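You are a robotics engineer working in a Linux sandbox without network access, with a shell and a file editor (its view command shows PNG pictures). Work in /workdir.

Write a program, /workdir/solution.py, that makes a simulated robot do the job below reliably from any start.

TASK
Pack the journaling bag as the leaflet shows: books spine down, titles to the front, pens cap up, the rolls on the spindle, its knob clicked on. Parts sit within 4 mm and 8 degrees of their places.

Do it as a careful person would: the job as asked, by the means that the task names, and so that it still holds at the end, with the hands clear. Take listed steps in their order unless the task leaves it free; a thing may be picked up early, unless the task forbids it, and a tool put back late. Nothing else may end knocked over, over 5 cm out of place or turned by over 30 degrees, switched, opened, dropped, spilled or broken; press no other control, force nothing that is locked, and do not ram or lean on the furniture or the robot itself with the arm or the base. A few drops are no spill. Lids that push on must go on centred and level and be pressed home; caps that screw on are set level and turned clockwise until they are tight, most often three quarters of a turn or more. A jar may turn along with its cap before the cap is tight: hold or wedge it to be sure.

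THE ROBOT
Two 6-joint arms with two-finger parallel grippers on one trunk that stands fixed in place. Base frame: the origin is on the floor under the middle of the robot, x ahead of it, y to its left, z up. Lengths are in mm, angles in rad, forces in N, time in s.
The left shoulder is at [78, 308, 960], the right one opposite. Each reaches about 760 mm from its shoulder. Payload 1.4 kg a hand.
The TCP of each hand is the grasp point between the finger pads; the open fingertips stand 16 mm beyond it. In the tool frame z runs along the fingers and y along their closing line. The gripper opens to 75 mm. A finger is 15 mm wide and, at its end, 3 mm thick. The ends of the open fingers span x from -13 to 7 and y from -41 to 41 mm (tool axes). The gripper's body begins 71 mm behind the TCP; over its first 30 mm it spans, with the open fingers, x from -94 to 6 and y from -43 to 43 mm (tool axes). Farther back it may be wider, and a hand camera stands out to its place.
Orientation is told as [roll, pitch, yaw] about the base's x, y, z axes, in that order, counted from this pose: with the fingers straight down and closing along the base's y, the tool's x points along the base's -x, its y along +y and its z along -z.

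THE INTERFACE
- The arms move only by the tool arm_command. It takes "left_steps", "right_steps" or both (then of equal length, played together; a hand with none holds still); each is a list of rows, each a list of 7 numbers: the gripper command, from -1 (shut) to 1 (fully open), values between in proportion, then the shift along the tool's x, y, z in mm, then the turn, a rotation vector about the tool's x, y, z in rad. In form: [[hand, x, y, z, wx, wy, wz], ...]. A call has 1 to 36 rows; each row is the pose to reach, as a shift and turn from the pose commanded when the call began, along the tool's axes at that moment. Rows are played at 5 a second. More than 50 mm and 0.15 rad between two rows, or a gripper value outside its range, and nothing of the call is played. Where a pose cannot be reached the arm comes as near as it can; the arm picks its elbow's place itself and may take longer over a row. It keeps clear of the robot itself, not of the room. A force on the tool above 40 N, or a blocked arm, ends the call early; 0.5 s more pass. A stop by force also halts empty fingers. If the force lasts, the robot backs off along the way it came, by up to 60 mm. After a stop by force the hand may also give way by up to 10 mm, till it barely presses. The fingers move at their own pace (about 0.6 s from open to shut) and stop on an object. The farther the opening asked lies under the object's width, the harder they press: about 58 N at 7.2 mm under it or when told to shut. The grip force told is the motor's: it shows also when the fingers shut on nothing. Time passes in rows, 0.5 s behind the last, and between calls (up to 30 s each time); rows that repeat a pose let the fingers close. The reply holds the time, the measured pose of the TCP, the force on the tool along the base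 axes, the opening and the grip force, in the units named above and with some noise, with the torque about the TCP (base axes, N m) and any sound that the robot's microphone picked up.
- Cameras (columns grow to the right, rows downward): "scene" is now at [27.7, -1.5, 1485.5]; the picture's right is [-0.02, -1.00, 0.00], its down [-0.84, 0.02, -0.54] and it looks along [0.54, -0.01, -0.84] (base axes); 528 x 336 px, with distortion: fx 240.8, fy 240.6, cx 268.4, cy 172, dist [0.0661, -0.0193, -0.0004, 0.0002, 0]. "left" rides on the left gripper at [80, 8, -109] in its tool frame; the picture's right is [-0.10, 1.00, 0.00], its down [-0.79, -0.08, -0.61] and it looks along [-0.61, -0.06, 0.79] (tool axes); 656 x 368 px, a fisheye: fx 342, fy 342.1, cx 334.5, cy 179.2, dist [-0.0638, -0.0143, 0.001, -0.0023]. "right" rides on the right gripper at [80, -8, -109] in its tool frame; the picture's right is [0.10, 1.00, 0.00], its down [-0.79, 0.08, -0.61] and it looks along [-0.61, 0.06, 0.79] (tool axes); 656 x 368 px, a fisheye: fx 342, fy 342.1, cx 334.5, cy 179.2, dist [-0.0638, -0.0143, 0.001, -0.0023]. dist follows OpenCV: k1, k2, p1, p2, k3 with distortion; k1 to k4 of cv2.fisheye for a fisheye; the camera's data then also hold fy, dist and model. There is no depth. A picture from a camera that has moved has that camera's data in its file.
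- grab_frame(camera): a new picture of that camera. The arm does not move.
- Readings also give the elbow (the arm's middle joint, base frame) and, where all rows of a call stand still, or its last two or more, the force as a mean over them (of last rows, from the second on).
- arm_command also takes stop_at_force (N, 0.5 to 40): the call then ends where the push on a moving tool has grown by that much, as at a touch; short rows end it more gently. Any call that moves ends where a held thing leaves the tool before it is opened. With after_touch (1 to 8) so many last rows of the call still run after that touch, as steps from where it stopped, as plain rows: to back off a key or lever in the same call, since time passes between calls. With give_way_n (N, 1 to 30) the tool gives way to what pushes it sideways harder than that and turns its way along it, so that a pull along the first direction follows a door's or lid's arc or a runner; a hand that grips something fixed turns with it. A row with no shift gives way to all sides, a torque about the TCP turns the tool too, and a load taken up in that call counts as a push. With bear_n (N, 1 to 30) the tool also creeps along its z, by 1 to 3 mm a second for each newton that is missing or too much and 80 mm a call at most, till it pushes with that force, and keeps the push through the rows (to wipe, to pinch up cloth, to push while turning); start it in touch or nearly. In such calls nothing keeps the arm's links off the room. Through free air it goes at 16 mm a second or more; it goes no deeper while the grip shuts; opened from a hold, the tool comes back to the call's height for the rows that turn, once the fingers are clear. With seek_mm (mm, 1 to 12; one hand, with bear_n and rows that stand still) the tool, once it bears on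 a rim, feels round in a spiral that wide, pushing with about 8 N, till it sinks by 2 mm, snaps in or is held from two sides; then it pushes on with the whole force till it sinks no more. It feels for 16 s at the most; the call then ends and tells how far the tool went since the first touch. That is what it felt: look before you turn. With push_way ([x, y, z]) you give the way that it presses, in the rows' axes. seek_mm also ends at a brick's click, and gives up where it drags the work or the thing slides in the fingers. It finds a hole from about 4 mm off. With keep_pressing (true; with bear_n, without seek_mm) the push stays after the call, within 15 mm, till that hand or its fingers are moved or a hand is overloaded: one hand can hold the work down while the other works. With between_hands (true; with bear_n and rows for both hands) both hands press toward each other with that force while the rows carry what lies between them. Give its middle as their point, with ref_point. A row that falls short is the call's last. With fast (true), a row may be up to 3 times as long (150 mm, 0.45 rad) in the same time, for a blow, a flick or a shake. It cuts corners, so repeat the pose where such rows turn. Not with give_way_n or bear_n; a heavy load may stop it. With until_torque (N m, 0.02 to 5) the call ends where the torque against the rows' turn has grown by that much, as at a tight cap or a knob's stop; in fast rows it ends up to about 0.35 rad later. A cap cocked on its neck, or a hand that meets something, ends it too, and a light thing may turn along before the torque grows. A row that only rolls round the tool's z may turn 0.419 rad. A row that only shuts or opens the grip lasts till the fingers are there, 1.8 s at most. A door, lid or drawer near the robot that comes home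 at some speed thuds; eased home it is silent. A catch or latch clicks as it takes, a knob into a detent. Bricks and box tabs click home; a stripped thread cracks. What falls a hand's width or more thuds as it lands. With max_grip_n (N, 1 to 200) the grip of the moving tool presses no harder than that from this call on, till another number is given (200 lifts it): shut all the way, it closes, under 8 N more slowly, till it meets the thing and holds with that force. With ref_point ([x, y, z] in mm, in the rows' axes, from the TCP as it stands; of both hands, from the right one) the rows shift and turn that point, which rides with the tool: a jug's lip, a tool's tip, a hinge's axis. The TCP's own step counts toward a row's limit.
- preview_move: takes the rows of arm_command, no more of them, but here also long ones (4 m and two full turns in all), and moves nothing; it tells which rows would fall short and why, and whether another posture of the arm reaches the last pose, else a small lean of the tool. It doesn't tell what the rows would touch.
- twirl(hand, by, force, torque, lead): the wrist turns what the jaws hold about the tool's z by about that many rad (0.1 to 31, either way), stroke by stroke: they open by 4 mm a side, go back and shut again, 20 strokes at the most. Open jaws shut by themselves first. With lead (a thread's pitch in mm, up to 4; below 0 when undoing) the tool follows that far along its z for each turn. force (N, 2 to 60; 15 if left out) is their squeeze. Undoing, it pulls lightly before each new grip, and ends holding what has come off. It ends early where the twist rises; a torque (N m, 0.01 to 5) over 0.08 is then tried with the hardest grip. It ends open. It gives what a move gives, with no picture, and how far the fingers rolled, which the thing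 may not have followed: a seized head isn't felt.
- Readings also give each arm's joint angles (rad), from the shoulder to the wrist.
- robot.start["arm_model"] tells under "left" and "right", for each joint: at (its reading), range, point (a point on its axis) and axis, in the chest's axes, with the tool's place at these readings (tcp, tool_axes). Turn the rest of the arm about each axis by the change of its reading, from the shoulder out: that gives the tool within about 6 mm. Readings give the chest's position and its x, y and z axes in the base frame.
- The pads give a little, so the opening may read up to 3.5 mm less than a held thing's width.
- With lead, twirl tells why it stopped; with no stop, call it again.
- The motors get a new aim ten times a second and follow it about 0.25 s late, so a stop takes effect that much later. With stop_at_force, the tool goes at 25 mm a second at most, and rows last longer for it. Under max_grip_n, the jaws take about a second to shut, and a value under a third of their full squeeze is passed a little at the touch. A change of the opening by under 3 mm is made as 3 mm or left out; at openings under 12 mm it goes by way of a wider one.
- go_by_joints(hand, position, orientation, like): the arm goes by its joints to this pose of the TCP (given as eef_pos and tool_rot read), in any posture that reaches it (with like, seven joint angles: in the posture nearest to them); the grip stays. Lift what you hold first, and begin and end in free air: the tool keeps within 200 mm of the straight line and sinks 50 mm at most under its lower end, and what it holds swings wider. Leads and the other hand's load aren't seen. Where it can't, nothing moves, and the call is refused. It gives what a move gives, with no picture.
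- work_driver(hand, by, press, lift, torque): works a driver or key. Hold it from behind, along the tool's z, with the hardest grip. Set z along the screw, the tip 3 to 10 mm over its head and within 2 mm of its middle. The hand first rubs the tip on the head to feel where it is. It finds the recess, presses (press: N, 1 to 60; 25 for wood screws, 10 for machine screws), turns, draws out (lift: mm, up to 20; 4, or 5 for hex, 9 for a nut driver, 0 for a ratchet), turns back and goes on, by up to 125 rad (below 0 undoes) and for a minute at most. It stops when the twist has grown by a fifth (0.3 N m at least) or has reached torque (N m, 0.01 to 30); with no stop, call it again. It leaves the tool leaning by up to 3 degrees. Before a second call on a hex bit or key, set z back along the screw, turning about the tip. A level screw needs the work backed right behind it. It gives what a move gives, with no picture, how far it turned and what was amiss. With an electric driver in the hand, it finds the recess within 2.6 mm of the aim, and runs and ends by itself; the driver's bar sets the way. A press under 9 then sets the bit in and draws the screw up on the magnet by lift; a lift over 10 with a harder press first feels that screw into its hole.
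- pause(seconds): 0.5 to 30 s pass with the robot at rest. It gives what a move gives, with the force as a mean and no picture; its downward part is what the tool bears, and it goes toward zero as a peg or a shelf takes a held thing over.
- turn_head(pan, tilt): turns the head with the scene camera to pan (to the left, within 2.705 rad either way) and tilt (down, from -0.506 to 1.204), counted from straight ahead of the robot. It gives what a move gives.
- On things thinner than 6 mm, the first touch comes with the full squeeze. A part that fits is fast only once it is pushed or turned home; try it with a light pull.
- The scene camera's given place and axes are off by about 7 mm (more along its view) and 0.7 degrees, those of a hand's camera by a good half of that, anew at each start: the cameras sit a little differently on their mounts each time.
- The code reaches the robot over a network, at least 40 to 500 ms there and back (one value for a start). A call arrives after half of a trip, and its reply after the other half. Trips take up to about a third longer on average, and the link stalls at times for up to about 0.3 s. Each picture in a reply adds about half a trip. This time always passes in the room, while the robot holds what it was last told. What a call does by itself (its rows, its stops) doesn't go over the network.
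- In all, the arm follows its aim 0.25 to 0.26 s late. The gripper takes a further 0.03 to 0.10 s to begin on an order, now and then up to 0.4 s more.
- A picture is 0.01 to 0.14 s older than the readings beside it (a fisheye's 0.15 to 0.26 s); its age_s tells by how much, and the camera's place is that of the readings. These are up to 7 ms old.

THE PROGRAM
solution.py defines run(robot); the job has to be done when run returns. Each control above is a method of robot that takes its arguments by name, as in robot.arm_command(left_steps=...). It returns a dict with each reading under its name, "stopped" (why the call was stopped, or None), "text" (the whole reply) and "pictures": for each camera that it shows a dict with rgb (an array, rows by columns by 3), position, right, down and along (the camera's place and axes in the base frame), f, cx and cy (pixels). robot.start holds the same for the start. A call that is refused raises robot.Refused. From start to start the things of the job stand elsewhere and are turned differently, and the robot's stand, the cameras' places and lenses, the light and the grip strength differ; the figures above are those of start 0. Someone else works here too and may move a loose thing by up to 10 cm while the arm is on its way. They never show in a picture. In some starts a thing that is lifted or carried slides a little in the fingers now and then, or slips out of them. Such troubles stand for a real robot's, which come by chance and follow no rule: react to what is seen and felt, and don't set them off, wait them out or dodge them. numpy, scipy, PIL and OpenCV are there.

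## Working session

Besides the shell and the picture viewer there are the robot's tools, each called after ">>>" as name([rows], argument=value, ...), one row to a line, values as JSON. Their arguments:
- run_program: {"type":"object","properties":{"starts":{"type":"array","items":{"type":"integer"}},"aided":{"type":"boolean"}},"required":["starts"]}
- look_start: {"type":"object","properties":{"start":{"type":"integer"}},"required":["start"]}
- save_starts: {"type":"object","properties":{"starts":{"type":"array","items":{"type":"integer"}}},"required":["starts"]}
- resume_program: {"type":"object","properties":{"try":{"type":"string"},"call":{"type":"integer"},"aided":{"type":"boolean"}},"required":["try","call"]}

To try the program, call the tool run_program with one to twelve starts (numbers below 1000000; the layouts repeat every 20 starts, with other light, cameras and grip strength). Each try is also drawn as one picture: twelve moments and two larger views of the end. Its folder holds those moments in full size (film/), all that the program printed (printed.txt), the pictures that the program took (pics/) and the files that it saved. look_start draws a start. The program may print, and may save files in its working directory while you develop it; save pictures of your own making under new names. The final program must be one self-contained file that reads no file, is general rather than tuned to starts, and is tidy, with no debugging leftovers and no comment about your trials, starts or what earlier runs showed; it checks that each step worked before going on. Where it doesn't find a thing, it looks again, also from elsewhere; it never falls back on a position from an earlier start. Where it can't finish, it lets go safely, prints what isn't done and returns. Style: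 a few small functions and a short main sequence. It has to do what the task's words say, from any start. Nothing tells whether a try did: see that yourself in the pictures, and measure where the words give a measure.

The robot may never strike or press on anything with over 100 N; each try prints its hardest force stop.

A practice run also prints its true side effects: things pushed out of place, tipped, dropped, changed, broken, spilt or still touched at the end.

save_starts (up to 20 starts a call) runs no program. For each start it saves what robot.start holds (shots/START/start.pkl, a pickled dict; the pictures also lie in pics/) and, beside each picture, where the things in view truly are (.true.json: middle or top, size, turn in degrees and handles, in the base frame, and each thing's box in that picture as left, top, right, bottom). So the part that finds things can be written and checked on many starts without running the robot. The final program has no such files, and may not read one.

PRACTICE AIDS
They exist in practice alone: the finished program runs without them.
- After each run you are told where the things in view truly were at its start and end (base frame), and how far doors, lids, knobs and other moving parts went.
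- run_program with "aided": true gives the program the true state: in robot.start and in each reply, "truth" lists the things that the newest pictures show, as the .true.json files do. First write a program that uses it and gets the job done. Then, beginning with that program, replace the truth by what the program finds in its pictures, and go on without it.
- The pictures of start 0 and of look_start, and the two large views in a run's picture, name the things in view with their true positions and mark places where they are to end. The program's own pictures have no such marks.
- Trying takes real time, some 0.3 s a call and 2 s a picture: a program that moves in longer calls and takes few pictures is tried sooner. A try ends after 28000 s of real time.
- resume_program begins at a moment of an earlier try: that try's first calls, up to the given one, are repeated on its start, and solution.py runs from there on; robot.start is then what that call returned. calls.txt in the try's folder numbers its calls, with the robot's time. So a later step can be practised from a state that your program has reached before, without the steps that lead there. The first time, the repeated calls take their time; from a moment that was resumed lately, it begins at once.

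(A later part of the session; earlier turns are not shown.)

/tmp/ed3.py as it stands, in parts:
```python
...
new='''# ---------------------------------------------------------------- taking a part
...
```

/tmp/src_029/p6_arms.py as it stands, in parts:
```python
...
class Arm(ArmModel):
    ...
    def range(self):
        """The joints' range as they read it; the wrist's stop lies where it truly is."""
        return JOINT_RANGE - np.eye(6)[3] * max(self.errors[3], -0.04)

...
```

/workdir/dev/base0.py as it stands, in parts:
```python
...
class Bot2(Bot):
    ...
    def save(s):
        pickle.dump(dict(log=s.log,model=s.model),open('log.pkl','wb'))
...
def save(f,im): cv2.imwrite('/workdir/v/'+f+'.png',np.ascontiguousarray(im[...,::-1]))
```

>>> run_program(starts=[110,111,112,113,114,115,116,117,118,119,120,121])

```text
start 110: the program ran to its end; ended at 1194 s after 463 calls; force stops 0; side effects: none; picture: runs/029_start110/film.png
truly, at the start (base frame, mm): journaling bag middle [480.0, -145.0, 805.0], turned -90.0 degrees; ticket album middle [370.0, 101.0, 796.0], turned -90.0 degrees; pocket diary middle [408.0, 101.0, 802.0], turned -90.0 degrees; sketchbook middle [446.0, 101.0, 808.0], turned -90.0 degrees; travel journal middle [484.0, 101.0, 816.0], turned -90.0 degrees; felt pen middle [497.0, -378.0, 823.0], turned -89.0 degrees; felt pen middle [542.0, -325.0, 823.0], turned -89.0 degrees; felt pen middle [452.0, -431.0, 823.0], turned -89.0 degrees; felt pen middle [543.0, -377.0, 823.0], turned -89.0 degrees; felt pen middle [498.0, -430.0, 823.0], turned -89.0 degrees; short ruler middle [499.0, -326.0, 831.0], turned -89.0 degrees; paste stick middle [451.0, -379.0, 810.0], turned -89.0 degrees; sleeved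 eraser middle [404.0, -328.0, 798.0], turned -89.0 degrees; correction roller middle [590.0, -212.0, 786.0], turned -180.0 degrees; peg stamp middle [344.0, -322.0, 780.0], turned 114.0 degrees; small ink pad middle [382.0, -512.0, 777.0], turned -172.0 degrees
truly, at the end (base frame, mm): journaling bag middle [478.0, -147.0, 805.0], turned -91.0 degrees; ticket album middle [478.0, -100.0, 805.0], turned -91.0 degrees; pocket diary middle [494.0, -103.0, 811.0], turned -91.0 degrees; sketchbook middle [516.0, -103.0, 817.0], turned -91.0 degrees; travel journal middle [536.0, -101.0, 825.0], turned -91.0 degrees; felt pen middle [452.0, -35.0, 827.0], turned -76.0 degrees; felt pen middle [450.0, -65.0, 827.0], turned 89.0 degrees; felt pen middle [450.0, -95.0, 827.0], turned -47.0 degrees; felt pen middle [450.0, -125.0, 827.0], turned -17.0 degrees; felt pen middle [449.0, -156.0, 827.0], turned 14.0 degrees; short ruler middle [447.0, -197.0, 835.0], turned -91.0 degrees; paste stick middle [454.0, -249.0, 812.0], turned -76.0 degrees; sleeved eraser middle [425.0, -46.0, 813.0], turned -91.0 degrees; correction roller middle [423.0, -106.0, 819.0], turned -91.0 degrees; peg stamp middle [422.0, -166.0, 813.0], turned 179.0 degrees; small ink pad middle [421.0, -231.0, 814.0], turned -91.0 degrees
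The bag is packed.

start 111: the program ran to its end; ended at 962 s after 407 calls; force stops 0; side effects: none; picture: runs/029_start111/film.png
truly, at the start (base frame, mm): journaling bag middle [425.0, -35.0, 805.0], turned -86.0 degrees; ticket album middle [335.0, 212.0, 796.0], turned -84.0 degrees; pocket diary middle [372.0, 216.0, 802.0], turned -84.0 degrees; sketchbook middle [410.0, 220.0, 808.0], turned -84.0 degrees; travel journal middle [448.0, 224.0, 816.0], turned -84.0 degrees; felt pen middle [442.0, -307.0, 823.0], turned -88.0 degrees; felt pen middle [486.0, -253.0, 823.0], turned -88.0 degrees; felt pen middle [398.0, -360.0, 823.0], turned -88.0 degrees; felt pen middle [488.0, -305.0, 823.0], turned -88.0 degrees; felt pen middle [444.0, -359.0, 823.0], turned -88.0 degrees; short ruler middle [444.0, -255.0, 831.0], turned -88.0 degrees; paste stick middle [396.0, -309.0, 810.0], turned -88.0 degrees; sleeved eraser middle [348.0, -258.0, 798.0], turned -88.0 degrees; correction roller middle [287.0, -340.0, 786.0], turned -20.0 degrees; peg stamp middle [302.0, -418.0, 780.0], turned 165.0 degrees; small ink pad middle [296.0, -183.0, 777.0], turned 89.0 degrees
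truly, at the end (base frame, mm): journaling bag middle [424.0, -35.0, 805.0], turned -86.0 degrees; ticket album middle [421.0, 11.0, 805.0], turned -86.0 degrees; pocket diary middle [438.0, 12.0, 811.0], turned -86.0 degrees; sketchbook middle [457.0, 12.0, 817.0], turned -86.0 degrees; travel journal middle [479.0, 14.0, 825.0], turned -86.0 degrees; felt pen middle [387.0, 73.0, 827.0], turned -71.0 degrees; felt pen middle [389.0, 42.0, 827.0], turned 109.0 degrees; felt pen middle [392.0, 13.0, 827.0], turned 124.0 degrees; felt pen middle [394.0, -16.0, 827.0], turned 139.0 degrees; felt pen middle [397.0, -47.0, 827.0], turned 19.0 degrees; short ruler middle [402.0, -90.0, 835.0], turned -86.0 degrees; paste stick middle [411.0, -140.0, 812.0], turned -99.0 degrees; sleeved eraser middle [362.0, 60.0, 813.0], turned -86.0 degrees; correction roller middle [367.0, 0.0, 819.0], turned -87.0 degrees; peg stamp middle [371.0, -61.0, 813.0], turned -86.0 degrees; small ink pad middle [376.0, -125.0, 814.0], turned 94.0 degrees
The bag is packed.

start 112: the program ran to its end; ended at 998 s after 415 calls; force stops 0; side effects: none; picture: runs/029_start112/film.png
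truly, at the start (base frame, mm): journaling bag middle [359.0, 15.0, 805.0], turned -92.0 degrees; ticket album middle [262.0, 265.0, 796.0], turned -93.0 degrees; pocket diary middle [300.0, 264.0, 802.0], turned -93.0 degrees; sketchbook middle [338.0, 262.0, 808.0], turned -93.0 degrees; travel journal middle [376.0, 260.0, 816.0], turned -93.0 degrees; felt pen middle [373.0, -245.0, 823.0], turned -90.0 degrees; felt pen middle [419.0, -193.0, 823.0], turned -90.0 degrees; felt pen middle [327.0, -297.0, 823.0], turned -90.0 degrees; felt pen middle [419.0, -245.0, 823.0], turned -90.0 degrees; felt pen middle [373.0, -297.0, 823.0], turned -90.0 degrees; short ruler middle [377.0, -193.0, 831.0], turned -90.0 degrees; paste stick middle [327.0, -245.0, 810.0], turned -90.0 degrees; sleeved eraser middle [281.0, -193.0, 798.0], turned -90.0 degrees; correction roller middle [246.0, -234.0, 786.0], turned -71.0 degrees; peg stamp middle [226.0, -122.0, 780.0], turned -67.0 degrees; small ink pad middle [466.0, -194.0, 777.0], turned -169.0 degrees
truly, at the end (base frame, mm): journaling bag middle [359.0, 15.0, 805.0], turned -92.0 degrees; ticket album middle [360.0, 60.0, 805.0], turned -93.0 degrees; pocket diary middle [377.0, 60.0, 811.0], turned -92.0 degrees; sketchbook middle [398.0, 59.0, 817.0], turned -92.0 degrees; travel journal middle [418.0, 60.0, 825.0], turned -93.0 degrees; felt pen middle [336.0, 126.0, 827.0], turned -62.0 degrees; felt pen middle [334.0, 97.0, 827.0], turned 118.0 degrees; felt pen middle [332.0, 67.0, 827.0], turned 118.0 degrees; felt pen middle [331.0, 37.0, 827.0], turned 133.0 degrees; felt pen middle [330.0, 7.0, 827.0], turned -2.0 degrees; short ruler middle [331.0, -35.0, 835.0], turned -92.0 degrees; paste stick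 middle [333.0, -85.0, 812.0], turned 87.0 degrees; sleeved eraser middle [308.0, 117.0, 813.0], turned -92.0 degrees; correction roller middle [306.0, 56.0, 819.0], turned -92.0 degrees; peg stamp middle [303.0, -4.0, 813.0], turned -92.0 degrees; small ink pad middle [301.0, -69.0, 814.0], turned -92.0 degrees
Trying again: the ruler is not where it was.
The bag is packed.

start 113: the program ran to its end; ended at 1039 s after 411 calls; force stops 0; side effects: none; picture: runs/029_start113/film.png
truly, at the start (base frame, mm): journaling bag middle [465.0, -49.0, 805.0], turned -97.0 degrees; ticket album middle [353.0, 205.0, 796.0], turned -88.0 degrees; pocket diary middle [391.0, 207.0, 802.0], turned -88.0 degrees; sketchbook middle [429.0, 208.0, 808.0], turned -88.0 degrees; travel journal middle [467.0, 209.0, 816.0], turned -88.0 degrees; felt pen middle [453.0, -322.0, 823.0], turned -87.0 degrees; felt pen middle [496.0, -267.0, 823.0], turned -87.0 degrees; felt pen middle [411.0, -377.0, 823.0], turned -87.0 degrees; felt pen middle [499.0, -319.0, 823.0], turned -87.0 degrees; felt pen middle [456.0, -374.0, 823.0], turned -87.0 degrees; short ruler middle [454.0, -270.0, 831.0], turned -87.0 degrees; paste stick middle [407.0, -325.0, 810.0], turned -87.0 degrees; sleeved eraser middle [358.0, -276.0, 798.0], turned -87.0 degrees; correction roller middle [291.0, -153.0, 786.0], turned -30.0 degrees; peg stamp middle [295.0, -6.0, 780.0], turned -155.0 degrees; small ink pad middle [293.0, -314.0, 777.0], turned 65.0 degrees
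truly, at the end (base frame, mm): journaling bag middle [464.0, -49.0, 805.0], turned -97.0 degrees; ticket album middle [469.0, -3.0, 805.0], turned -97.0 degrees; pocket diary middle [486.0, -6.0, 811.0], turned -97.0 degrees; sketchbook middle [506.0, -9.0, 817.0], turned -97.0 degrees; travel journal middle [528.0, -12.0, 825.0], turned -97.0 degrees; felt pen middle [451.0, 64.0, 827.0], turned -51.0 degrees; felt pen middle [446.0, 35.0, 827.0], turned 98.0 degrees; felt pen middle [442.0, 5.0, 827.0], turned 113.0 degrees; felt pen middle [438.0, -25.0, 827.0], turned 128.0 degrees; felt pen middle [437.0, -56.0, 827.0], turned 9.0 degrees; short ruler middle [431.0, -97.0, 835.0], turned -97.0 degrees; paste stick middle [432.0, -148.0, 812.0], turned -111.0 degrees; sleeved eraser middle [421.0, 56.0, 813.0], turned -97.0 degrees; correction roller middle [414.0, -3.0, 819.0], turned -97.0 degrees; peg stamp middle [407.0, -65.0, 813.0], turned 83.0 degrees; small ink pad middle [399.0, -129.0, 814.0], turned 83.0 degrees
The bag is packed.

start 114: the program ran to its end; ended at 1236 s after 489 calls; force stops 0; side effects: none; picture: runs/029_start114/film.png
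truly, at the start (base frame, mm): journaling bag middle [488.0, -46.0, 805.0], turned -85.0 degrees; ticket album middle [402.0, 209.0, 796.0], turned -91.0 degrees; pocket diary middle [440.0, 208.0, 802.0], turned -91.0 degrees; sketchbook middle [478.0, 207.0, 808.0], turned -91.0 degrees; travel journal middle [516.0, 207.0, 816.0], turned -91.0 degrees; felt pen middle [487.0, -289.0, 823.0], turned -88.0 degrees; felt pen middle [531.0, -235.0, 823.0], turned -88.0 degrees; felt pen middle [443.0, -342.0, 823.0], turned -88.0 degrees; felt pen middle [533.0, -287.0, 823.0], turned -88.0 degrees; felt pen middle [489.0, -341.0, 823.0], turned -88.0 degrees; short ruler middle [488.0, -236.0, 831.0], turned -88.0 degrees; paste stick middle [441.0, -290.0, 810.0], turned -88.0 degrees; sleeved eraser middle [393.0, -240.0, 798.0], turned -88.0 degrees; correction roller middle [607.0, -88.0, 786.0], turned -34.0 degrees; peg stamp middle [436.0, -397.0, 780.0], turned 52.0 degrees; small ink pad middle [567.0, -249.0, 777.0], turned 65.0 degrees
truly, at the end (base frame, mm): journaling bag middle [487.0, -46.0, 805.0], turned -85.0 degrees; ticket album middle [483.0, -1.0, 805.0], turned -85.0 degrees; pocket diary middle [500.0, 0.0, 811.0], turned -85.0 degrees; sketchbook middle [520.0, 2.0, 817.0], turned -85.0 degrees; travel journal middle [541.0, 4.0, 825.0], turned -85.0 degrees; felt pen middle [449.0, 61.0, 827.0], turned -85.0 degrees; felt pen middle [452.0, 32.0, 827.0], turned 95.0 degrees; felt pen middle [454.0, 2.0, 827.0], turned -55.0 degrees; felt pen middle [458.0, -27.0, 827.0], turned 4.0 degrees; felt pen middle [461.0, -58.0, 827.0], turned 20.0 degrees; short ruler middle [465.0, -101.0, 835.0], turned -85.0 degrees; paste stick middle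 [474.0, -149.0, 812.0], turned -70.0 degrees; sleeved eraser middle [424.0, 48.0, 813.0], turned -85.0 degrees; correction roller middle [429.0, -11.0, 819.0], turned 95.0 degrees; peg stamp middle [435.0, -74.0, 813.0], turned 5.0 degrees; small ink pad middle [440.0, -136.0, 814.0], turned 95.0 degrees
Trying again: the bag is not where it was.
Trying again: the correction roller is not where it was.
Trying again: the bag is not where it was.
Trying again: the bag is not where it was.
Trying again: the bag is not where it was.
Trying again: the bag is not where it was.
The bag is packed.

start 115: the program ran to its end; ended at 1117 s after 447 calls; force stops 0; side effects: none; picture: runs/029_start115/film.png
truly, at the start (base frame, mm): journaling bag middle [490.0, 37.0, 805.0], turned -167.0 degrees; ticket album middle [456.0, 285.0, 796.0], turned -95.0 degrees; pocket diary middle [494.0, 281.0, 802.0], turned -95.0 degrees; sketchbook middle [532.0, 278.0, 808.0], turned -95.0 degrees; travel journal middle [570.0, 275.0, 816.0], turned -95.0 degrees; felt pen middle [486.0, -223.0, 823.0], turned -93.0 degrees; felt pen middle [535.0, -174.0, 823.0], turned -93.0 degrees; felt pen middle [437.0, -272.0, 823.0], turned -93.0 degrees; felt pen middle [532.0, -226.0, 823.0], turned -93.0 degrees; felt pen middle [483.0, -275.0, 823.0], turned -93.0 degrees; short ruler middle [493.0, -171.0, 831.0], turned -93.0 degrees; paste stick middle [440.0, -220.0, 810.0], turned -93.0 degrees; sleeved eraser middle [397.0, -166.0, 798.0], turned -93.0 degrees; correction roller middle [411.0, -310.0, 786.0], turned 179.0 degrees; peg stamp middle [524.0, -95.0, 780.0], turned -63.0 degrees; small ink pad middle [354.0, -226.0, 777.0], turned 160.0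 degrees
truly, at the end (base frame, mm): journaling bag middle [489.0, 37.0, 805.0], turned -167.0 degrees; ticket album middle [531.0, 48.0, 805.0], turned -167.0 degrees; pocket diary middle [537.0, 30.0, 811.0], turned -167.0 degrees; sketchbook middle [541.0, 12.0, 817.0], turned -167.0 degrees; travel journal middle [546.0, -9.0, 825.0], turned -167.0 degrees; felt pen middle [590.0, 88.0, 827.0], turned -122.0 degrees; felt pen middle [562.0, 82.0, 827.0], turned -32.0 degrees; felt pen middle [532.0, 77.0, 827.0], turned -47.0 degrees; felt pen middle [502.0, 70.0, 827.0], turned -33.0 degrees; felt pen middle [472.0, 63.0, 827.0], turned -78.0 degrees; short ruler middle [432.0, 51.0, 835.0], turned -167.0 degrees; paste stick middle [385.0, 35.0, 812.0], turned 28.0 degrees; sleeved eraser middle [573.0, 113.0, 813.0], turned -167.0 degrees; correction roller middle [516.0, 98.0, 819.0], turned -167.0 degrees; peg stamp middle [455.0, 85.0, 813.0], turned 12.0 degrees; small ink pad middle [392.0, 70.0, 814.0], turned -167.0 degrees
Trying again: the correction roller is not where it was.
Trying again: the purple pen is not where it was.
The bag is packed.

start 116: the program ran to its end; ended at 962 s after 399 calls; force stops 0; side effects: none; picture: runs/029_start116/film.png
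truly, at the start (base frame, mm): journaling bag middle [356.0, -5.0, 805.0], turned -90.0 degrees; ticket album middle [356.0, 248.0, 796.0], turned -86.0 degrees; pocket diary middle [394.0, 250.0, 802.0], turned -86.0 degrees; sketchbook middle [432.0, 253.0, 808.0], turned -86.0 degrees; travel journal middle [470.0, 255.0, 816.0], turned -86.0 degrees; felt pen middle [373.0, -245.0, 823.0], turned -90.0 degrees; felt pen middle [419.0, -193.0, 823.0], turned -90.0 degrees; felt pen middle [327.0, -297.0, 823.0], turned -90.0 degrees; felt pen middle [419.0, -245.0, 823.0], turned -90.0 degrees; felt pen middle [373.0, -297.0, 823.0], turned -90.0 degrees; short ruler middle [376.0, -193.0, 831.0], turned -90.0 degrees; paste stick middle [327.0, -245.0, 810.0], turned -90.0 degrees; sleeved eraser middle [281.0, -193.0, 798.0], turned -90.0 degrees; correction roller middle [515.0, 3.0, 786.0], turned 12.0 degrees; peg stamp middle [457.0, -178.0, 780.0], turned -176.0 degrees; small ink pad middle [248.0, -359.0, 777.0], turned 35.0 degrees
truly, at the end (base frame, mm): journaling bag middle [358.0, -3.0, 805.0], turned -91.0 degrees; ticket album middle [358.0, 43.0, 805.0], turned -91.0 degrees; pocket diary middle [374.0, 43.0, 811.0], turned -90.0 degrees; sketchbook middle [395.0, 42.0, 817.0], turned -91.0 degrees; travel journal middle [416.0, 42.0, 825.0], turned -91.0 degrees; felt pen middle [330.0, 107.0, 827.0], turned -60.0 degrees; felt pen middle [331.0, 76.0, 827.0], turned 119.0 degrees; felt pen middle [330.0, 48.0, 827.0], turned 104.0 degrees; felt pen middle [330.0, 18.0, 827.0], turned 119.0 degrees; felt pen middle [330.0, -14.0, 827.0], turned -1.0 degrees; short ruler middle [328.0, -56.0, 835.0], turned -91.0 degrees; paste stick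 middle [335.0, -106.0, 812.0], turned -121.0 degrees; sleeved eraser middle [304.0, 97.0, 813.0], turned -90.0 degrees; correction roller middle [303.0, 38.0, 819.0], turned 89.0 degrees; peg stamp middle [303.0, -25.0, 813.0], turned 179.0 degrees; small ink pad middle [302.0, -90.0, 814.0], turned 89.0 degrees
The bag is packed.

start 117: the program ran to its end; ended at 1135 s after 456 calls; force stops 0; side effects: none; picture: runs/029_start117/film.png
truly, at the start (base frame, mm): journaling bag middle [397.0, 5.0, 805.0], turned -98.0 degrees; ticket album middle [352.0, 256.0, 796.0], turned -74.0 degrees; pocket diary middle [388.0, 266.0, 802.0], turned -74.0 degrees; sketchbook middle [425.0, 277.0, 808.0], turned -74.0 degrees; travel journal middle [461.0, 287.0, 816.0], turned -74.0 degrees; felt pen middle [348.0, -237.0, 823.0], turned -90.0 degrees; felt pen middle [393.0, -185.0, 823.0], turned -90.0 degrees; felt pen middle [302.0, -289.0, 823.0], turned -90.0 degrees; felt pen middle [394.0, -237.0, 823.0], turned -90.0 degrees; felt pen middle [348.0, -289.0, 823.0], turned -90.0 degrees; short ruler middle [351.0, -185.0, 831.0], turned -90.0 degrees; paste stick middle [302.0, -237.0, 810.0], turned -90.0 degrees; sleeved eraser middle [255.0, -186.0, 798.0], turned -90.0 degrees; correction roller middle [401.0, -337.0, 786.0], turned -59.0 degrees; peg stamp middle [464.0, -244.0, 780.0], turned 99.0 degrees; small ink pad middle [369.0, -351.0, 777.0], turned 87.0 degrees
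truly, at the end (base frame, mm): journaling bag middle [397.0, 5.0, 805.0], turned -98.0 degrees; ticket album middle [404.0, 50.0, 805.0], turned -98.0 degrees; pocket diary middle [420.0, 48.0, 811.0], turned -98.0 degrees; sketchbook middle [440.0, 45.0, 817.0], turned -98.0 degrees; travel journal middle [461.0, 43.0, 825.0], turned -98.0 degrees; felt pen middle [384.0, 118.0, 827.0], turned -68.0 degrees; felt pen middle [380.0, 89.0, 827.0], turned 112.0 degrees; felt pen middle [376.0, 59.0, 827.0], turned -8.0 degrees; felt pen middle [372.0, 29.0, 827.0], turned 112.0 degrees; felt pen middle [367.0, -1.0, 827.0], turned -8.0 degrees; short ruler middle [364.0, -44.0, 835.0], turned -98.0 degrees; paste stick middle [361.0, -94.0, 812.0], turned -129.0 degrees; sleeved eraser middle [356.0, 110.0, 813.0], turned -98.0 degrees; correction roller middle [349.0, 51.0, 819.0], turned -98.0 degrees; peg stamp middle [339.0, -10.0, 813.0], turned -8.0 degrees; small ink pad middle [332.0, -74.0, 814.0], turned 81.0 degrees
The bag is packed.

start 118: the program ran to its end; ended at 1070 s after 443 calls; force stops 0; side effects: none; picture: runs/029_start118/film.png
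truly, at the start (base frame, mm): journaling bag middle [488.0, -56.0, 805.0], turned -90.0 degrees; ticket album middle [427.0, 219.0, 796.0], turned -100.0 degrees; pocket diary middle [465.0, 212.0, 802.0], turned -100.0 degrees; sketchbook middle [502.0, 206.0, 808.0], turned -100.0 degrees; travel journal middle [540.0, 199.0, 816.0], turned -100.0 degrees; felt pen middle [490.0, -295.0, 823.0], turned -90.0 degrees; felt pen middle [536.0, -243.0, 823.0], turned -90.0 degrees; felt pen middle [444.0, -347.0, 823.0], turned -90.0 degrees; felt pen middle [536.0, -295.0, 823.0], turned -90.0 degrees; felt pen middle [490.0, -347.0, 823.0], turned -90.0 degrees; short ruler middle [494.0, -243.0, 831.0], turned -90.0 degrees; paste stick middle [444.0, -295.0, 810.0], turned -90.0 degrees; sleeved eraser middle [398.0, -243.0, 798.0], turned -90.0 degrees; correction roller middle [375.0, -41.0, 786.0], turned 66.0 degrees; peg stamp middle [389.0, -413.0, 780.0], turned -150.0 degrees; small ink pad middle [332.0, -276.0, 777.0], turned -72.0 degrees
truly, at the end (base frame, mm): journaling bag middle [488.0, -56.0, 805.0], turned -90.0 degrees; ticket album middle [487.0, -11.0, 805.0], turned -90.0 degrees; pocket diary middle [505.0, -10.0, 811.0], turned -90.0 degrees; sketchbook middle [523.0, -9.0, 817.0], turned -90.0 degrees; travel journal middle [544.0, -12.0, 825.0], turned -90.0 degrees; felt pen middle [460.0, 54.0, 827.0], turned -75.0 degrees; felt pen middle [460.0, 25.0, 827.0], turned 90.0 degrees; felt pen middle [459.0, -5.0, 827.0], turned -62.0 degrees; felt pen middle [459.0, -35.0, 827.0], turned 0.0 degrees; felt pen middle [461.0, -67.0, 827.0], turned 0.0 degrees; short ruler middle [457.0, -108.0, 835.0], turned -90.0 degrees; paste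 stick middle [467.0, -157.0, 812.0], turned -45.0 degrees; sleeved eraser middle [432.0, 43.0, 813.0], turned -90.0 degrees; correction roller middle [432.0, -15.0, 819.0], turned 90.0 degrees; peg stamp middle [433.0, -79.0, 813.0], turned 180.0 degrees; small ink pad middle [433.0, -143.0, 814.0], turned -89.0 degrees
Trying again: the cream roll is not where it was.
The bag is packed.

start 119: the program ran to its end; ended at 1045 s after 412 calls; force stops 0; side effects: none; picture: runs/029_start119/film.png
truly, at the start (base frame, mm): journaling bag middle [431.0, -7.0, 805.0], turned -102.0 degrees; ticket album middle [323.0, 270.0, 796.0], turned -95.0 degrees; pocket diary middle [360.0, 266.0, 802.0], turned -95.0 degrees; sketchbook middle [398.0, 262.0, 808.0], turned -95.0 degrees; travel journal middle [436.0, 259.0, 816.0], turned -95.0 degrees; felt pen middle [360.0, -253.0, 823.0], turned -91.0 degrees; felt pen middle [407.0, -202.0, 823.0], turned -91.0 degrees; felt pen middle [313.0, -304.0, 823.0], turned -91.0 degrees; felt pen middle [406.0, -254.0, 823.0], turned -91.0 degrees; felt pen middle [359.0, -305.0, 823.0], turned -91.0 degrees; short ruler middle [365.0, -201.0, 831.0], turned -91.0 degrees; paste stick middle [314.0, -252.0, 810.0], turned -91.0 degrees; sleeved eraser middle [269.0, -198.0, 798.0], turned -91.0 degrees; correction roller middle [239.0, 13.0, 786.0], turned 52.0 degrees; peg stamp middle [459.0, -309.0, 780.0], turned -178.0 degrees; small ink pad middle [468.0, -196.0, 777.0], turned 34.0 degrees
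truly, at the end (base frame, mm): journaling bag middle [430.0, -7.0, 805.0], turned -102.0 degrees; ticket album middle [439.0, 39.0, 805.0], turned -102.0 degrees; pocket diary middle [455.0, 35.0, 811.0], turned -102.0 degrees; sketchbook middle [474.0, 29.0, 817.0], turned -102.0 degrees; travel journal middle [496.0, 26.0, 825.0], turned -102.0 degrees; felt pen middle [424.0, 108.0, 827.0], turned -42.0 degrees; felt pen middle [418.0, 78.0, 827.0], turned -102.0 degrees; felt pen middle [412.0, 49.0, 827.0], turned -13.0 degrees; felt pen middle [406.0, 18.0, 827.0], turned 109.0 degrees; felt pen middle [400.0, -10.0, 827.0], turned -11.0 degrees; short ruler middle [390.0, -51.0, 835.0], turned -102.0 degrees; paste stick middle [389.0, -103.0, 812.0], turned 77.0 degrees; sleeved eraser middle [397.0, 101.0, 813.0], turned -102.0 degrees; correction roller middle [385.0, 44.0, 819.0], turned 79.0 degrees; peg stamp middle [371.0, -18.0, 813.0], turned -102.0 degrees; small ink pad middle [359.0, -81.0, 814.0], turned 78.0 degrees
The bag is packed.

start 120: the program ran to its end; ended at 1376 s after 530 calls; force stops 0; side effects: none; picture: runs/029_start120/film.png
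truly, at the start (base frame, mm): journaling bag middle [530.0, -145.0, 805.0], turned -90.0 degrees; ticket album middle [462.0, 110.0, 796.0], turned -95.0 degrees; pocket diary middle [499.0, 106.0, 802.0], turned -95.0 degrees; sketchbook middle [537.0, 103.0, 808.0], turned -95.0 degrees; travel journal middle [575.0, 100.0, 816.0], turned -95.0 degrees; felt pen middle [509.0, -382.0, 823.0], turned -92.0 degrees; felt pen middle [557.0, -331.0, 823.0], turned -92.0 degrees; felt pen middle [462.0, -432.0, 823.0], turned -92.0 degrees; felt pen middle [555.0, -383.0, 823.0], turned -92.0 degrees; felt pen middle [508.0, -434.0, 823.0], turned -92.0 degrees; short ruler middle [515.0, -330.0, 831.0], turned -92.0 degrees; paste stick middle [463.0, -380.0, 810.0], turned -92.0 degrees; sleeved eraser middle [419.0, -327.0, 798.0], turned -92.0 degrees; correction roller middle [397.0, -137.0, 786.0], turned 100.0 degrees; peg stamp middle [615.0, -437.0, 780.0], turned 148.0 degrees; small ink pad middle [502.0, -504.0, 777.0], turned 123.0 degrees
truly, at the end (base frame, mm): journaling bag middle [528.0, -145.0, 805.0], turned -90.0 degrees; ticket album middle [527.0, -100.0, 805.0], turned -90.0 degrees; pocket diary middle [545.0, -101.0, 811.0], turned -90.0 degrees; sketchbook middle [565.0, -99.0, 817.0], turned -90.0 degrees; travel journal middle [586.0, -101.0, 825.0], turned -90.0 degrees; felt pen middle [500.0, -34.0, 827.0], turned -75.0 degrees; felt pen middle [499.0, -65.0, 827.0], turned 90.0 degrees; felt pen middle [500.0, -94.0, 827.0], turned -45.0 degrees; felt pen middle [500.0, -124.0, 827.0], turned 16.0 degrees; felt pen middle [501.0, -156.0, 827.0], turned 16.0 degrees; short ruler middle [498.0, -199.0, 835.0], turned -90.0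 degrees; paste stick middle [508.0, -246.0, 812.0], turned -75.0 degrees; sleeved eraser middle [473.0, -47.0, 813.0], turned -90.0 degrees; correction roller middle [473.0, -106.0, 819.0], turned 90.0 degrees; peg stamp middle [473.0, -168.0, 813.0], turned -90.0 degrees; small ink pad middle [474.0, -233.0, 814.0], turned 90.0 degrees
Trying again: the pocket diary is not where it was.
Trying again: the pocket diary is not where it was.
Trying again: the sketchbook is not where it was.
Trying again: the bag is not where it was.
Trying again: the bag is not where it was.
Trying again: the bag is not where it was.
The bag is packed.

start 121: the program ran to its end; ended at 1045 s after 423 calls; force stops 0; side effects: none; picture: runs/029_start121/film.png
truly, at the start (base frame, mm): journaling bag middle [524.0, -32.0, 805.0], turned -91.0 degrees; ticket album middle [464.0, 230.0, 796.0], turned -91.0 degrees; pocket diary middle [502.0, 230.0, 802.0], turned -91.0 degrees; sketchbook middle [540.0, 229.0, 808.0], turned -91.0 degrees; travel journal middle [578.0, 228.0, 816.0], turned -91.0 degrees; felt pen middle [494.0, -283.0, 823.0], turned -87.0 degrees; felt pen middle [537.0, -229.0, 823.0], turned -87.0 degrees; felt pen middle [451.0, -337.0, 823.0], turned -87.0 degrees; felt pen middle [540.0, -280.0, 823.0], turned -87.0 degrees; felt pen middle [496.0, -335.0, 823.0], turned -87.0 degrees; short ruler middle [495.0, -231.0, 831.0], turned -87.0 degrees; paste stick middle [448.0, -285.0, 810.0], turned -87.0 degrees; sleeved eraser middle [399.0, -236.0, 798.0], turned -87.0 degrees; correction roller middle [517.0, -381.0, 786.0], turned 46.0 degrees; peg stamp middle [379.0, -130.0, 780.0], turned -25.0 degrees; small ink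 pad middle [459.0, -404.0, 777.0], turned 174.0 degrees
truly, at the end (base frame, mm): journaling bag middle [522.0, -31.0, 805.0], turned -91.0 degrees; ticket album middle [523.0, 13.0, 805.0], turned -91.0 degrees; pocket diary middle [540.0, 13.0, 811.0], turned -91.0 degrees; sketchbook middle [560.0, 12.0, 817.0], turned -91.0 degrees; travel journal middle [581.0, 14.0, 825.0], turned -91.0 degrees; felt pen middle [496.0, 80.0, 827.0], turned -61.0 degrees; felt pen middle [495.0, 48.0, 827.0], turned -61.0 degrees; felt pen middle [495.0, 20.0, 827.0], turned -1.0 degrees; felt pen middle [494.0, -10.0, 827.0], turned -31.0 degrees; felt pen middle [495.0, -42.0, 827.0], turned -1.0 degrees; short ruler middle [491.0, -84.0, 835.0], turned -91.0 degrees; paste stick middle [500.0, -133.0, 812.0], turned -73.0 degrees; sleeved eraser middle [470.0, 69.0, 813.0], turned -91.0 degrees; correction roller middle [468.0, 9.0, 819.0], turned 90.0 degrees; peg stamp middle [468.0, -53.0, 813.0], turned -91.0 degrees; small ink pad middle [467.0, -117.0, 814.0], turned 89.0 degrees
The bag is packed.
```

```bash
cd /workdir; ls runs | tail -15; ls runs/029_start110; ls runs/029_start110/film; cat runs/029_start110/printed.txt | tail -30; tail -5 runs/029_start110/calls.txt; ls runs/029_start110/pics | tail -8
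```

```text
028_start108
028_start80
028_start87
029_start110
029_start111
029_start112
029_start113
029_start114
029_start115
029_start116
029_start117
029_start118
029_start119
029_start120
029_start121
calls.txt
film
film.png
pics
printed.txt
solution.py
00_0s.png
01_34s.png
02_67s.png
03_123s.png
04_206s.png
05_294s.png
06_372s.png
07_522s.png
08_726s.png
09_951s.png
10_1056s.png
11_1194s.png
The bag is packed.
459 1181.9 s arm_command
460 1183.6 s arm_command
461 1185.9 s arm_command
462 1186.2 s grab_frame
463 1193.6 s arm_command
500_right.json
500_right.png
502_right.json
502_right.png
504_right.json
504_right.png
512_right.json
512_right.png
```

View /workdir/runs/029_start110/film.png

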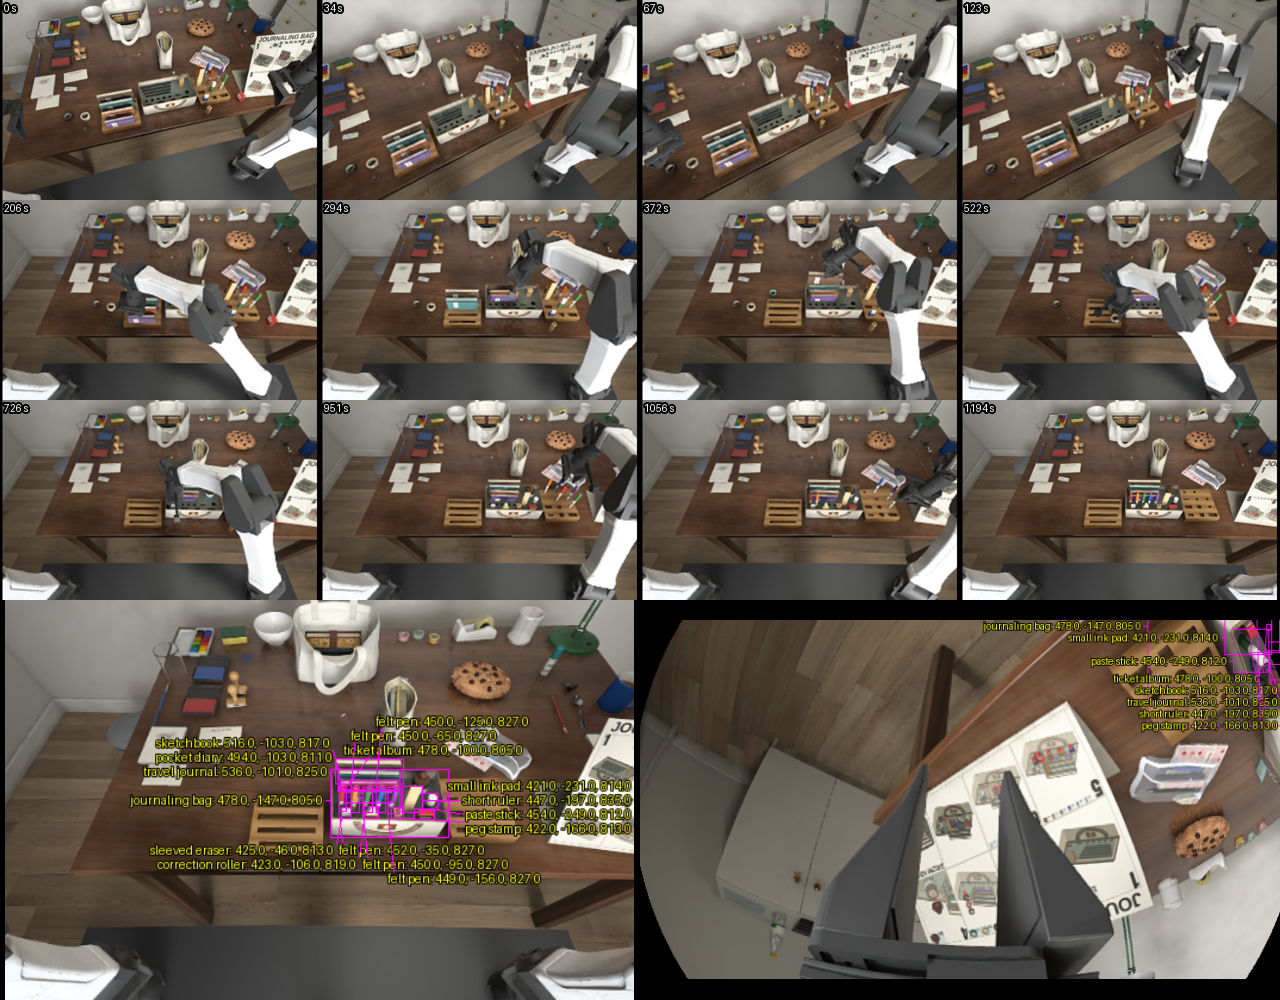

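```bash
cd /workdir; python3 -c "
from PIL import Image
print(Image.open('runs/029_start110/film.png').size, Image.open('runs/029_start110/film/11_1194s.png').size)"; grep -n "knob" solution.py | head -60
```

```text
(1280, 1000) (640, 400)
280:STACK = [*ROLLS, 'knob']
343:def lit_knob_shape():
344:    """The knob as it looks from afar, where no hand shades it."""
364:        'knob': Shape(Solid(drum(37.9, 0, 3.2), (100, 80, 68)), Solid(drum(37.9, 3.2, 3.5), (84, 70, 62)),
392:    return dict(sunk[:len(BOOKS)] + stacked + [('knob', Place('bag', shift(*SPINDLE, 101), 10, 24))] + sunk[len(BOOKS):])
989:            self.held.snapped |= self.held.name == 'knob' and any(sound in str(reply.get('heard')) for sound in ('snap', 'click'))
1466:        leniency = 0.5 if thing in self.just_found else 0.8 if thing.name in (*CARRIERS, 'knob') else 1
1587:        """Appraise a part near a pose. The knob is as brown as the table, so the run of its edges counts as well."""
1588:        if part.name != 'knob':
1590:        traced, pose = retrace(views, lit_knob_shape(), pose)
1591:        return (traced + appraise(views, lit_knob_shape(), pose, self.scene())[0]) / 2, pose
1603:            shape, cell, pattern = (lit_knob_shape(), 70, Trace) if part.name == 'knob' else (part.shape, 100, Patch)
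1865:    into the hole. A book dips one end well into its slot. The knob has the hole itself, and leans the other way.
1868:    most = np.full(2, -LEAN) if part.name == 'knob' else LEAN * np.minimum(1, 20 / insertion.foot)
1893:        self.firmness, self.tried, self.aside = 1.5 if self.part.name == 'knob' else 1, [], np.zeros(2)
2009:            if entered and (self.click() if self.part.name == 'knob' and self.depth else self.sink()):
2024:    """Set a held part into a place, let go of it and see how it stands; a knob that holds needs no look."""
2044:    if part.name == 'knob':
```

```bash
cd /workdir; sed -n 2024,2155p solution.py; grep -c . runs/029_start110/calls.txt; grep -v "arm_command\|grab_frame" runs/029_start110/calls.txt | head -20
```

```text
    """Set a held part into a place, let go of it and see how it stands; a knob that holds needs no look."""
    insertion.carry_out()
    arm, part, carrier = insertion.arm, insertion.part, insertion.carrier
    if insertion.depth:
        room.stand(part, carrier, insertion.seat)
    else:
        room.stand(part, None, carrier.pose @ insertion.seat)
    release(room, arm)
    if part.name in BOOKS:
        if not room.stands_at(part, carrier, insertion.seat):
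            raise Missed(part)
    elif not part.snapped:
        confirm(room, arm, carrier, part)


def is_packed(part):
    """Whether a part has been seen upright and all the way down in its hole, which centres it."""
    place = places()[part.name]
    if not part.found or part.carrier is None or part.carrier.name != place.carrier:
        return False
    if part.name == 'knob':
        return part.snapped
    error = inverse(place.pose) @ part.local
    return (np.abs(part.shape.middle(error) - part.shape.centre) < (7, 7, 3.5)).all() and error[2, 2] > np.cos(np.radians(7))


# ---------------------------------------------------------------- the job

TRIES = 10
HOPELESS = 30       # a move that costs more than this would hit something


def recover(room, mishap):
    """Get the hands clear after a mishap, and give up the place of the thing that is in doubt."""
    print(f'Trying again: {mishap}.')
    for arm in room.arms:
        if arm.has_dropped:
            room.lose(arm.held)
            arm.unload()
    if mishap.thing:
        room.lose(mishap.thing)
    for arm in room.arms:
        if not arm.parked:
            if not arm.held and not arm.asked:
                arm.set_grip(arm.opening + 12)
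            with contextlib.suppress(Mishap):
                slide(arm, arm.pose, 80, 12, touching=True)
            arm.sync()


def to_station(room, part):
    insertions = [Insertion(room, part.carrier, station) for station in stations(room, part)]
    if not insertions:
        raise Mishap(f'there is no place to set the {part.name} down')
    return min(insertions, key=lambda insertion: insertion.cost)


def pack(room, part):
    """Bring a part to its place in the bag, by way of a station if need be. Tells whether it is there."""
    plan, failures = None, 0
    for _ in range(TRIES):
        try:
            room.find_again(part)
            if is_packed(part):
                return True
            if part.carrier not in room.arms:
                plan, failures = plan_move(room, part, places()[part.name]), 0
                if plan.cost > HOPELESS:
                    return False
                reach(room, part, plan)
                take(room, part, plan)
            insertion = Insertion(room, plan.arm, plan.place)
            put(room, insertion if failures < 2 and insertion.cost < HOPELESS else to_station(room, part))
        except Mishap as mishap:
            failures += not isinstance(mishap, Missed)
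            recover(room, mishap)
            if failures > 3 and not part.found:
                break
    return is_packed(part)


def put_back(room, arm):
    """Get rid of a part that can't be packed: into a station, or else set down where it was picked up."""
    part = arm.held
    with contextlib.suppress(Mishap):
        room.find_again(part)
        put(room, to_station(room, part))
    if arm.held:
        carrier, local = part.rest
        tool = (local if carrier is None else carrier.pose @ local) @ inverse(part.local)
        with contextlib.suppress(Mishap):
            room.go(arm, tool)
            slide(arm, tool, 0, 7, touching=True)
        room.lose(part)
        with contextlib.suppress(Mishap):
            release(room, arm)


def pack_all(room, names):
    """Pack some parts in their order. Those that can't be packed for now are returned."""
    left = []
    for name in names:
        if name in STACK and set(left) & set(STACK) or not pack(room, room.things[name]):
            left.append(name)
        for arm in room.arms:
            if arm.held:
                put_back(room, arm)
    return left


def find_all(room):
    """Find everything. What is learnt from a carrier that is moved meanwhile is wrong, so then it starts afresh."""
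    for _ in range(4):
        try:
            views = room.survey()
        except Mishap as mishap:
            recover(room, mishap)
        else:
            return room.find_parts([room.things[name] for name in places() if name not in homes()], views)
    raise Mishap('the things can not be made out')


def run(robot):
    room, left = Room(robot), list(places())
    try:
        find_all(room)
        left = pack_all(room, pack_all(room, left))
        for arm in room.arms:
            room.park(arm)
    except Mishap as mishap:
        print(f'Giving up: {mishap}.')
    print('Not packed: ' + ', '.join(left) if left else 'The bag is packed.')
463
1 0.9 s go_by_joints
2 1.9 s go_by_joints
5 10.9 s turn_head
7 26.9 s turn_head
52 168.2 s turn_head
```

```bash
cd /workdir; cat runs/029_start110/pics/512_right.json; echo; for s in $(seq 110 121); do echo $s $(ls runs/029_start$s/pics/*.png | wc -l) $(ls runs/029_start$s/pics/*.png | tail -4 | xargs -n1 basename); done; cmp solution.py runs/029_start110/solution.py && echo same
```

```text
{"position": [458.3, -260.4, 1020.6], "right": [-0.9942, -0.1073, -0.0027], "down": [-0.0698, 0.627, 0.7758], "along": [-0.0815, 0.7715, -0.631], "f": 342.0, "cx": 334.5, "cy": 179.2, "fy": 342.1, "dist": [-0.0638, -0.0143, 0.001, -0.0023], "model": "fisheye", "age_s": 0.169}
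110 160 500_right.png 502_right.png 504_right.png 512_right.png
111 143 442_right.png 444_right.png 446_right.png 453_right.png
112 144 451_right.png 453_right.png 455_right.png 462_right.png
113 144 449_right.png 451_right.png 459_right.png 460_right.png
114 165 525_right.png 527_right.png 529_right.png 536_right.png
115 152 483_right.png 485_right.png 492_right.png 496_right.png
116 139 433_right.png 435_right.png 437_right.png 445_right.png
117 163 496_right.png 498_right.png 500_right.png 507_right.png
118 151 480_right.png 482_right.png 484_right.png 492_right.png
119 141 448_right.png 450_right.png 452_right.png 460_right.png
120 178 570_right.png 572_right.png 574_right.png 581_right.png
121 143 457_right.png 459_right.png 461_right.png 469_right.png
same
```

```bash
cd /workdir; rm -f v/a.png; python3 - <<'E'
import glob
from PIL import Image, ImageDraw
W,H=656,368
M=Image.new('RGB',(W*3,H*4))
for i,s in enumerate(range(110,122)):
    f=sorted(glob.glob(f'runs/029_start{s}/pics/*.png'))[-1]
    im=Image.open(f).convert('RGB').resize((W,H)); ImageDraw.Draw(im).text((5,5),f'{s} {f.split("/")[-1]}',fill='yellow')
    M.paste(im,(i%3*W,i//3*H))
M.save('v/a.png')
E
```

```text
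(no output)
```

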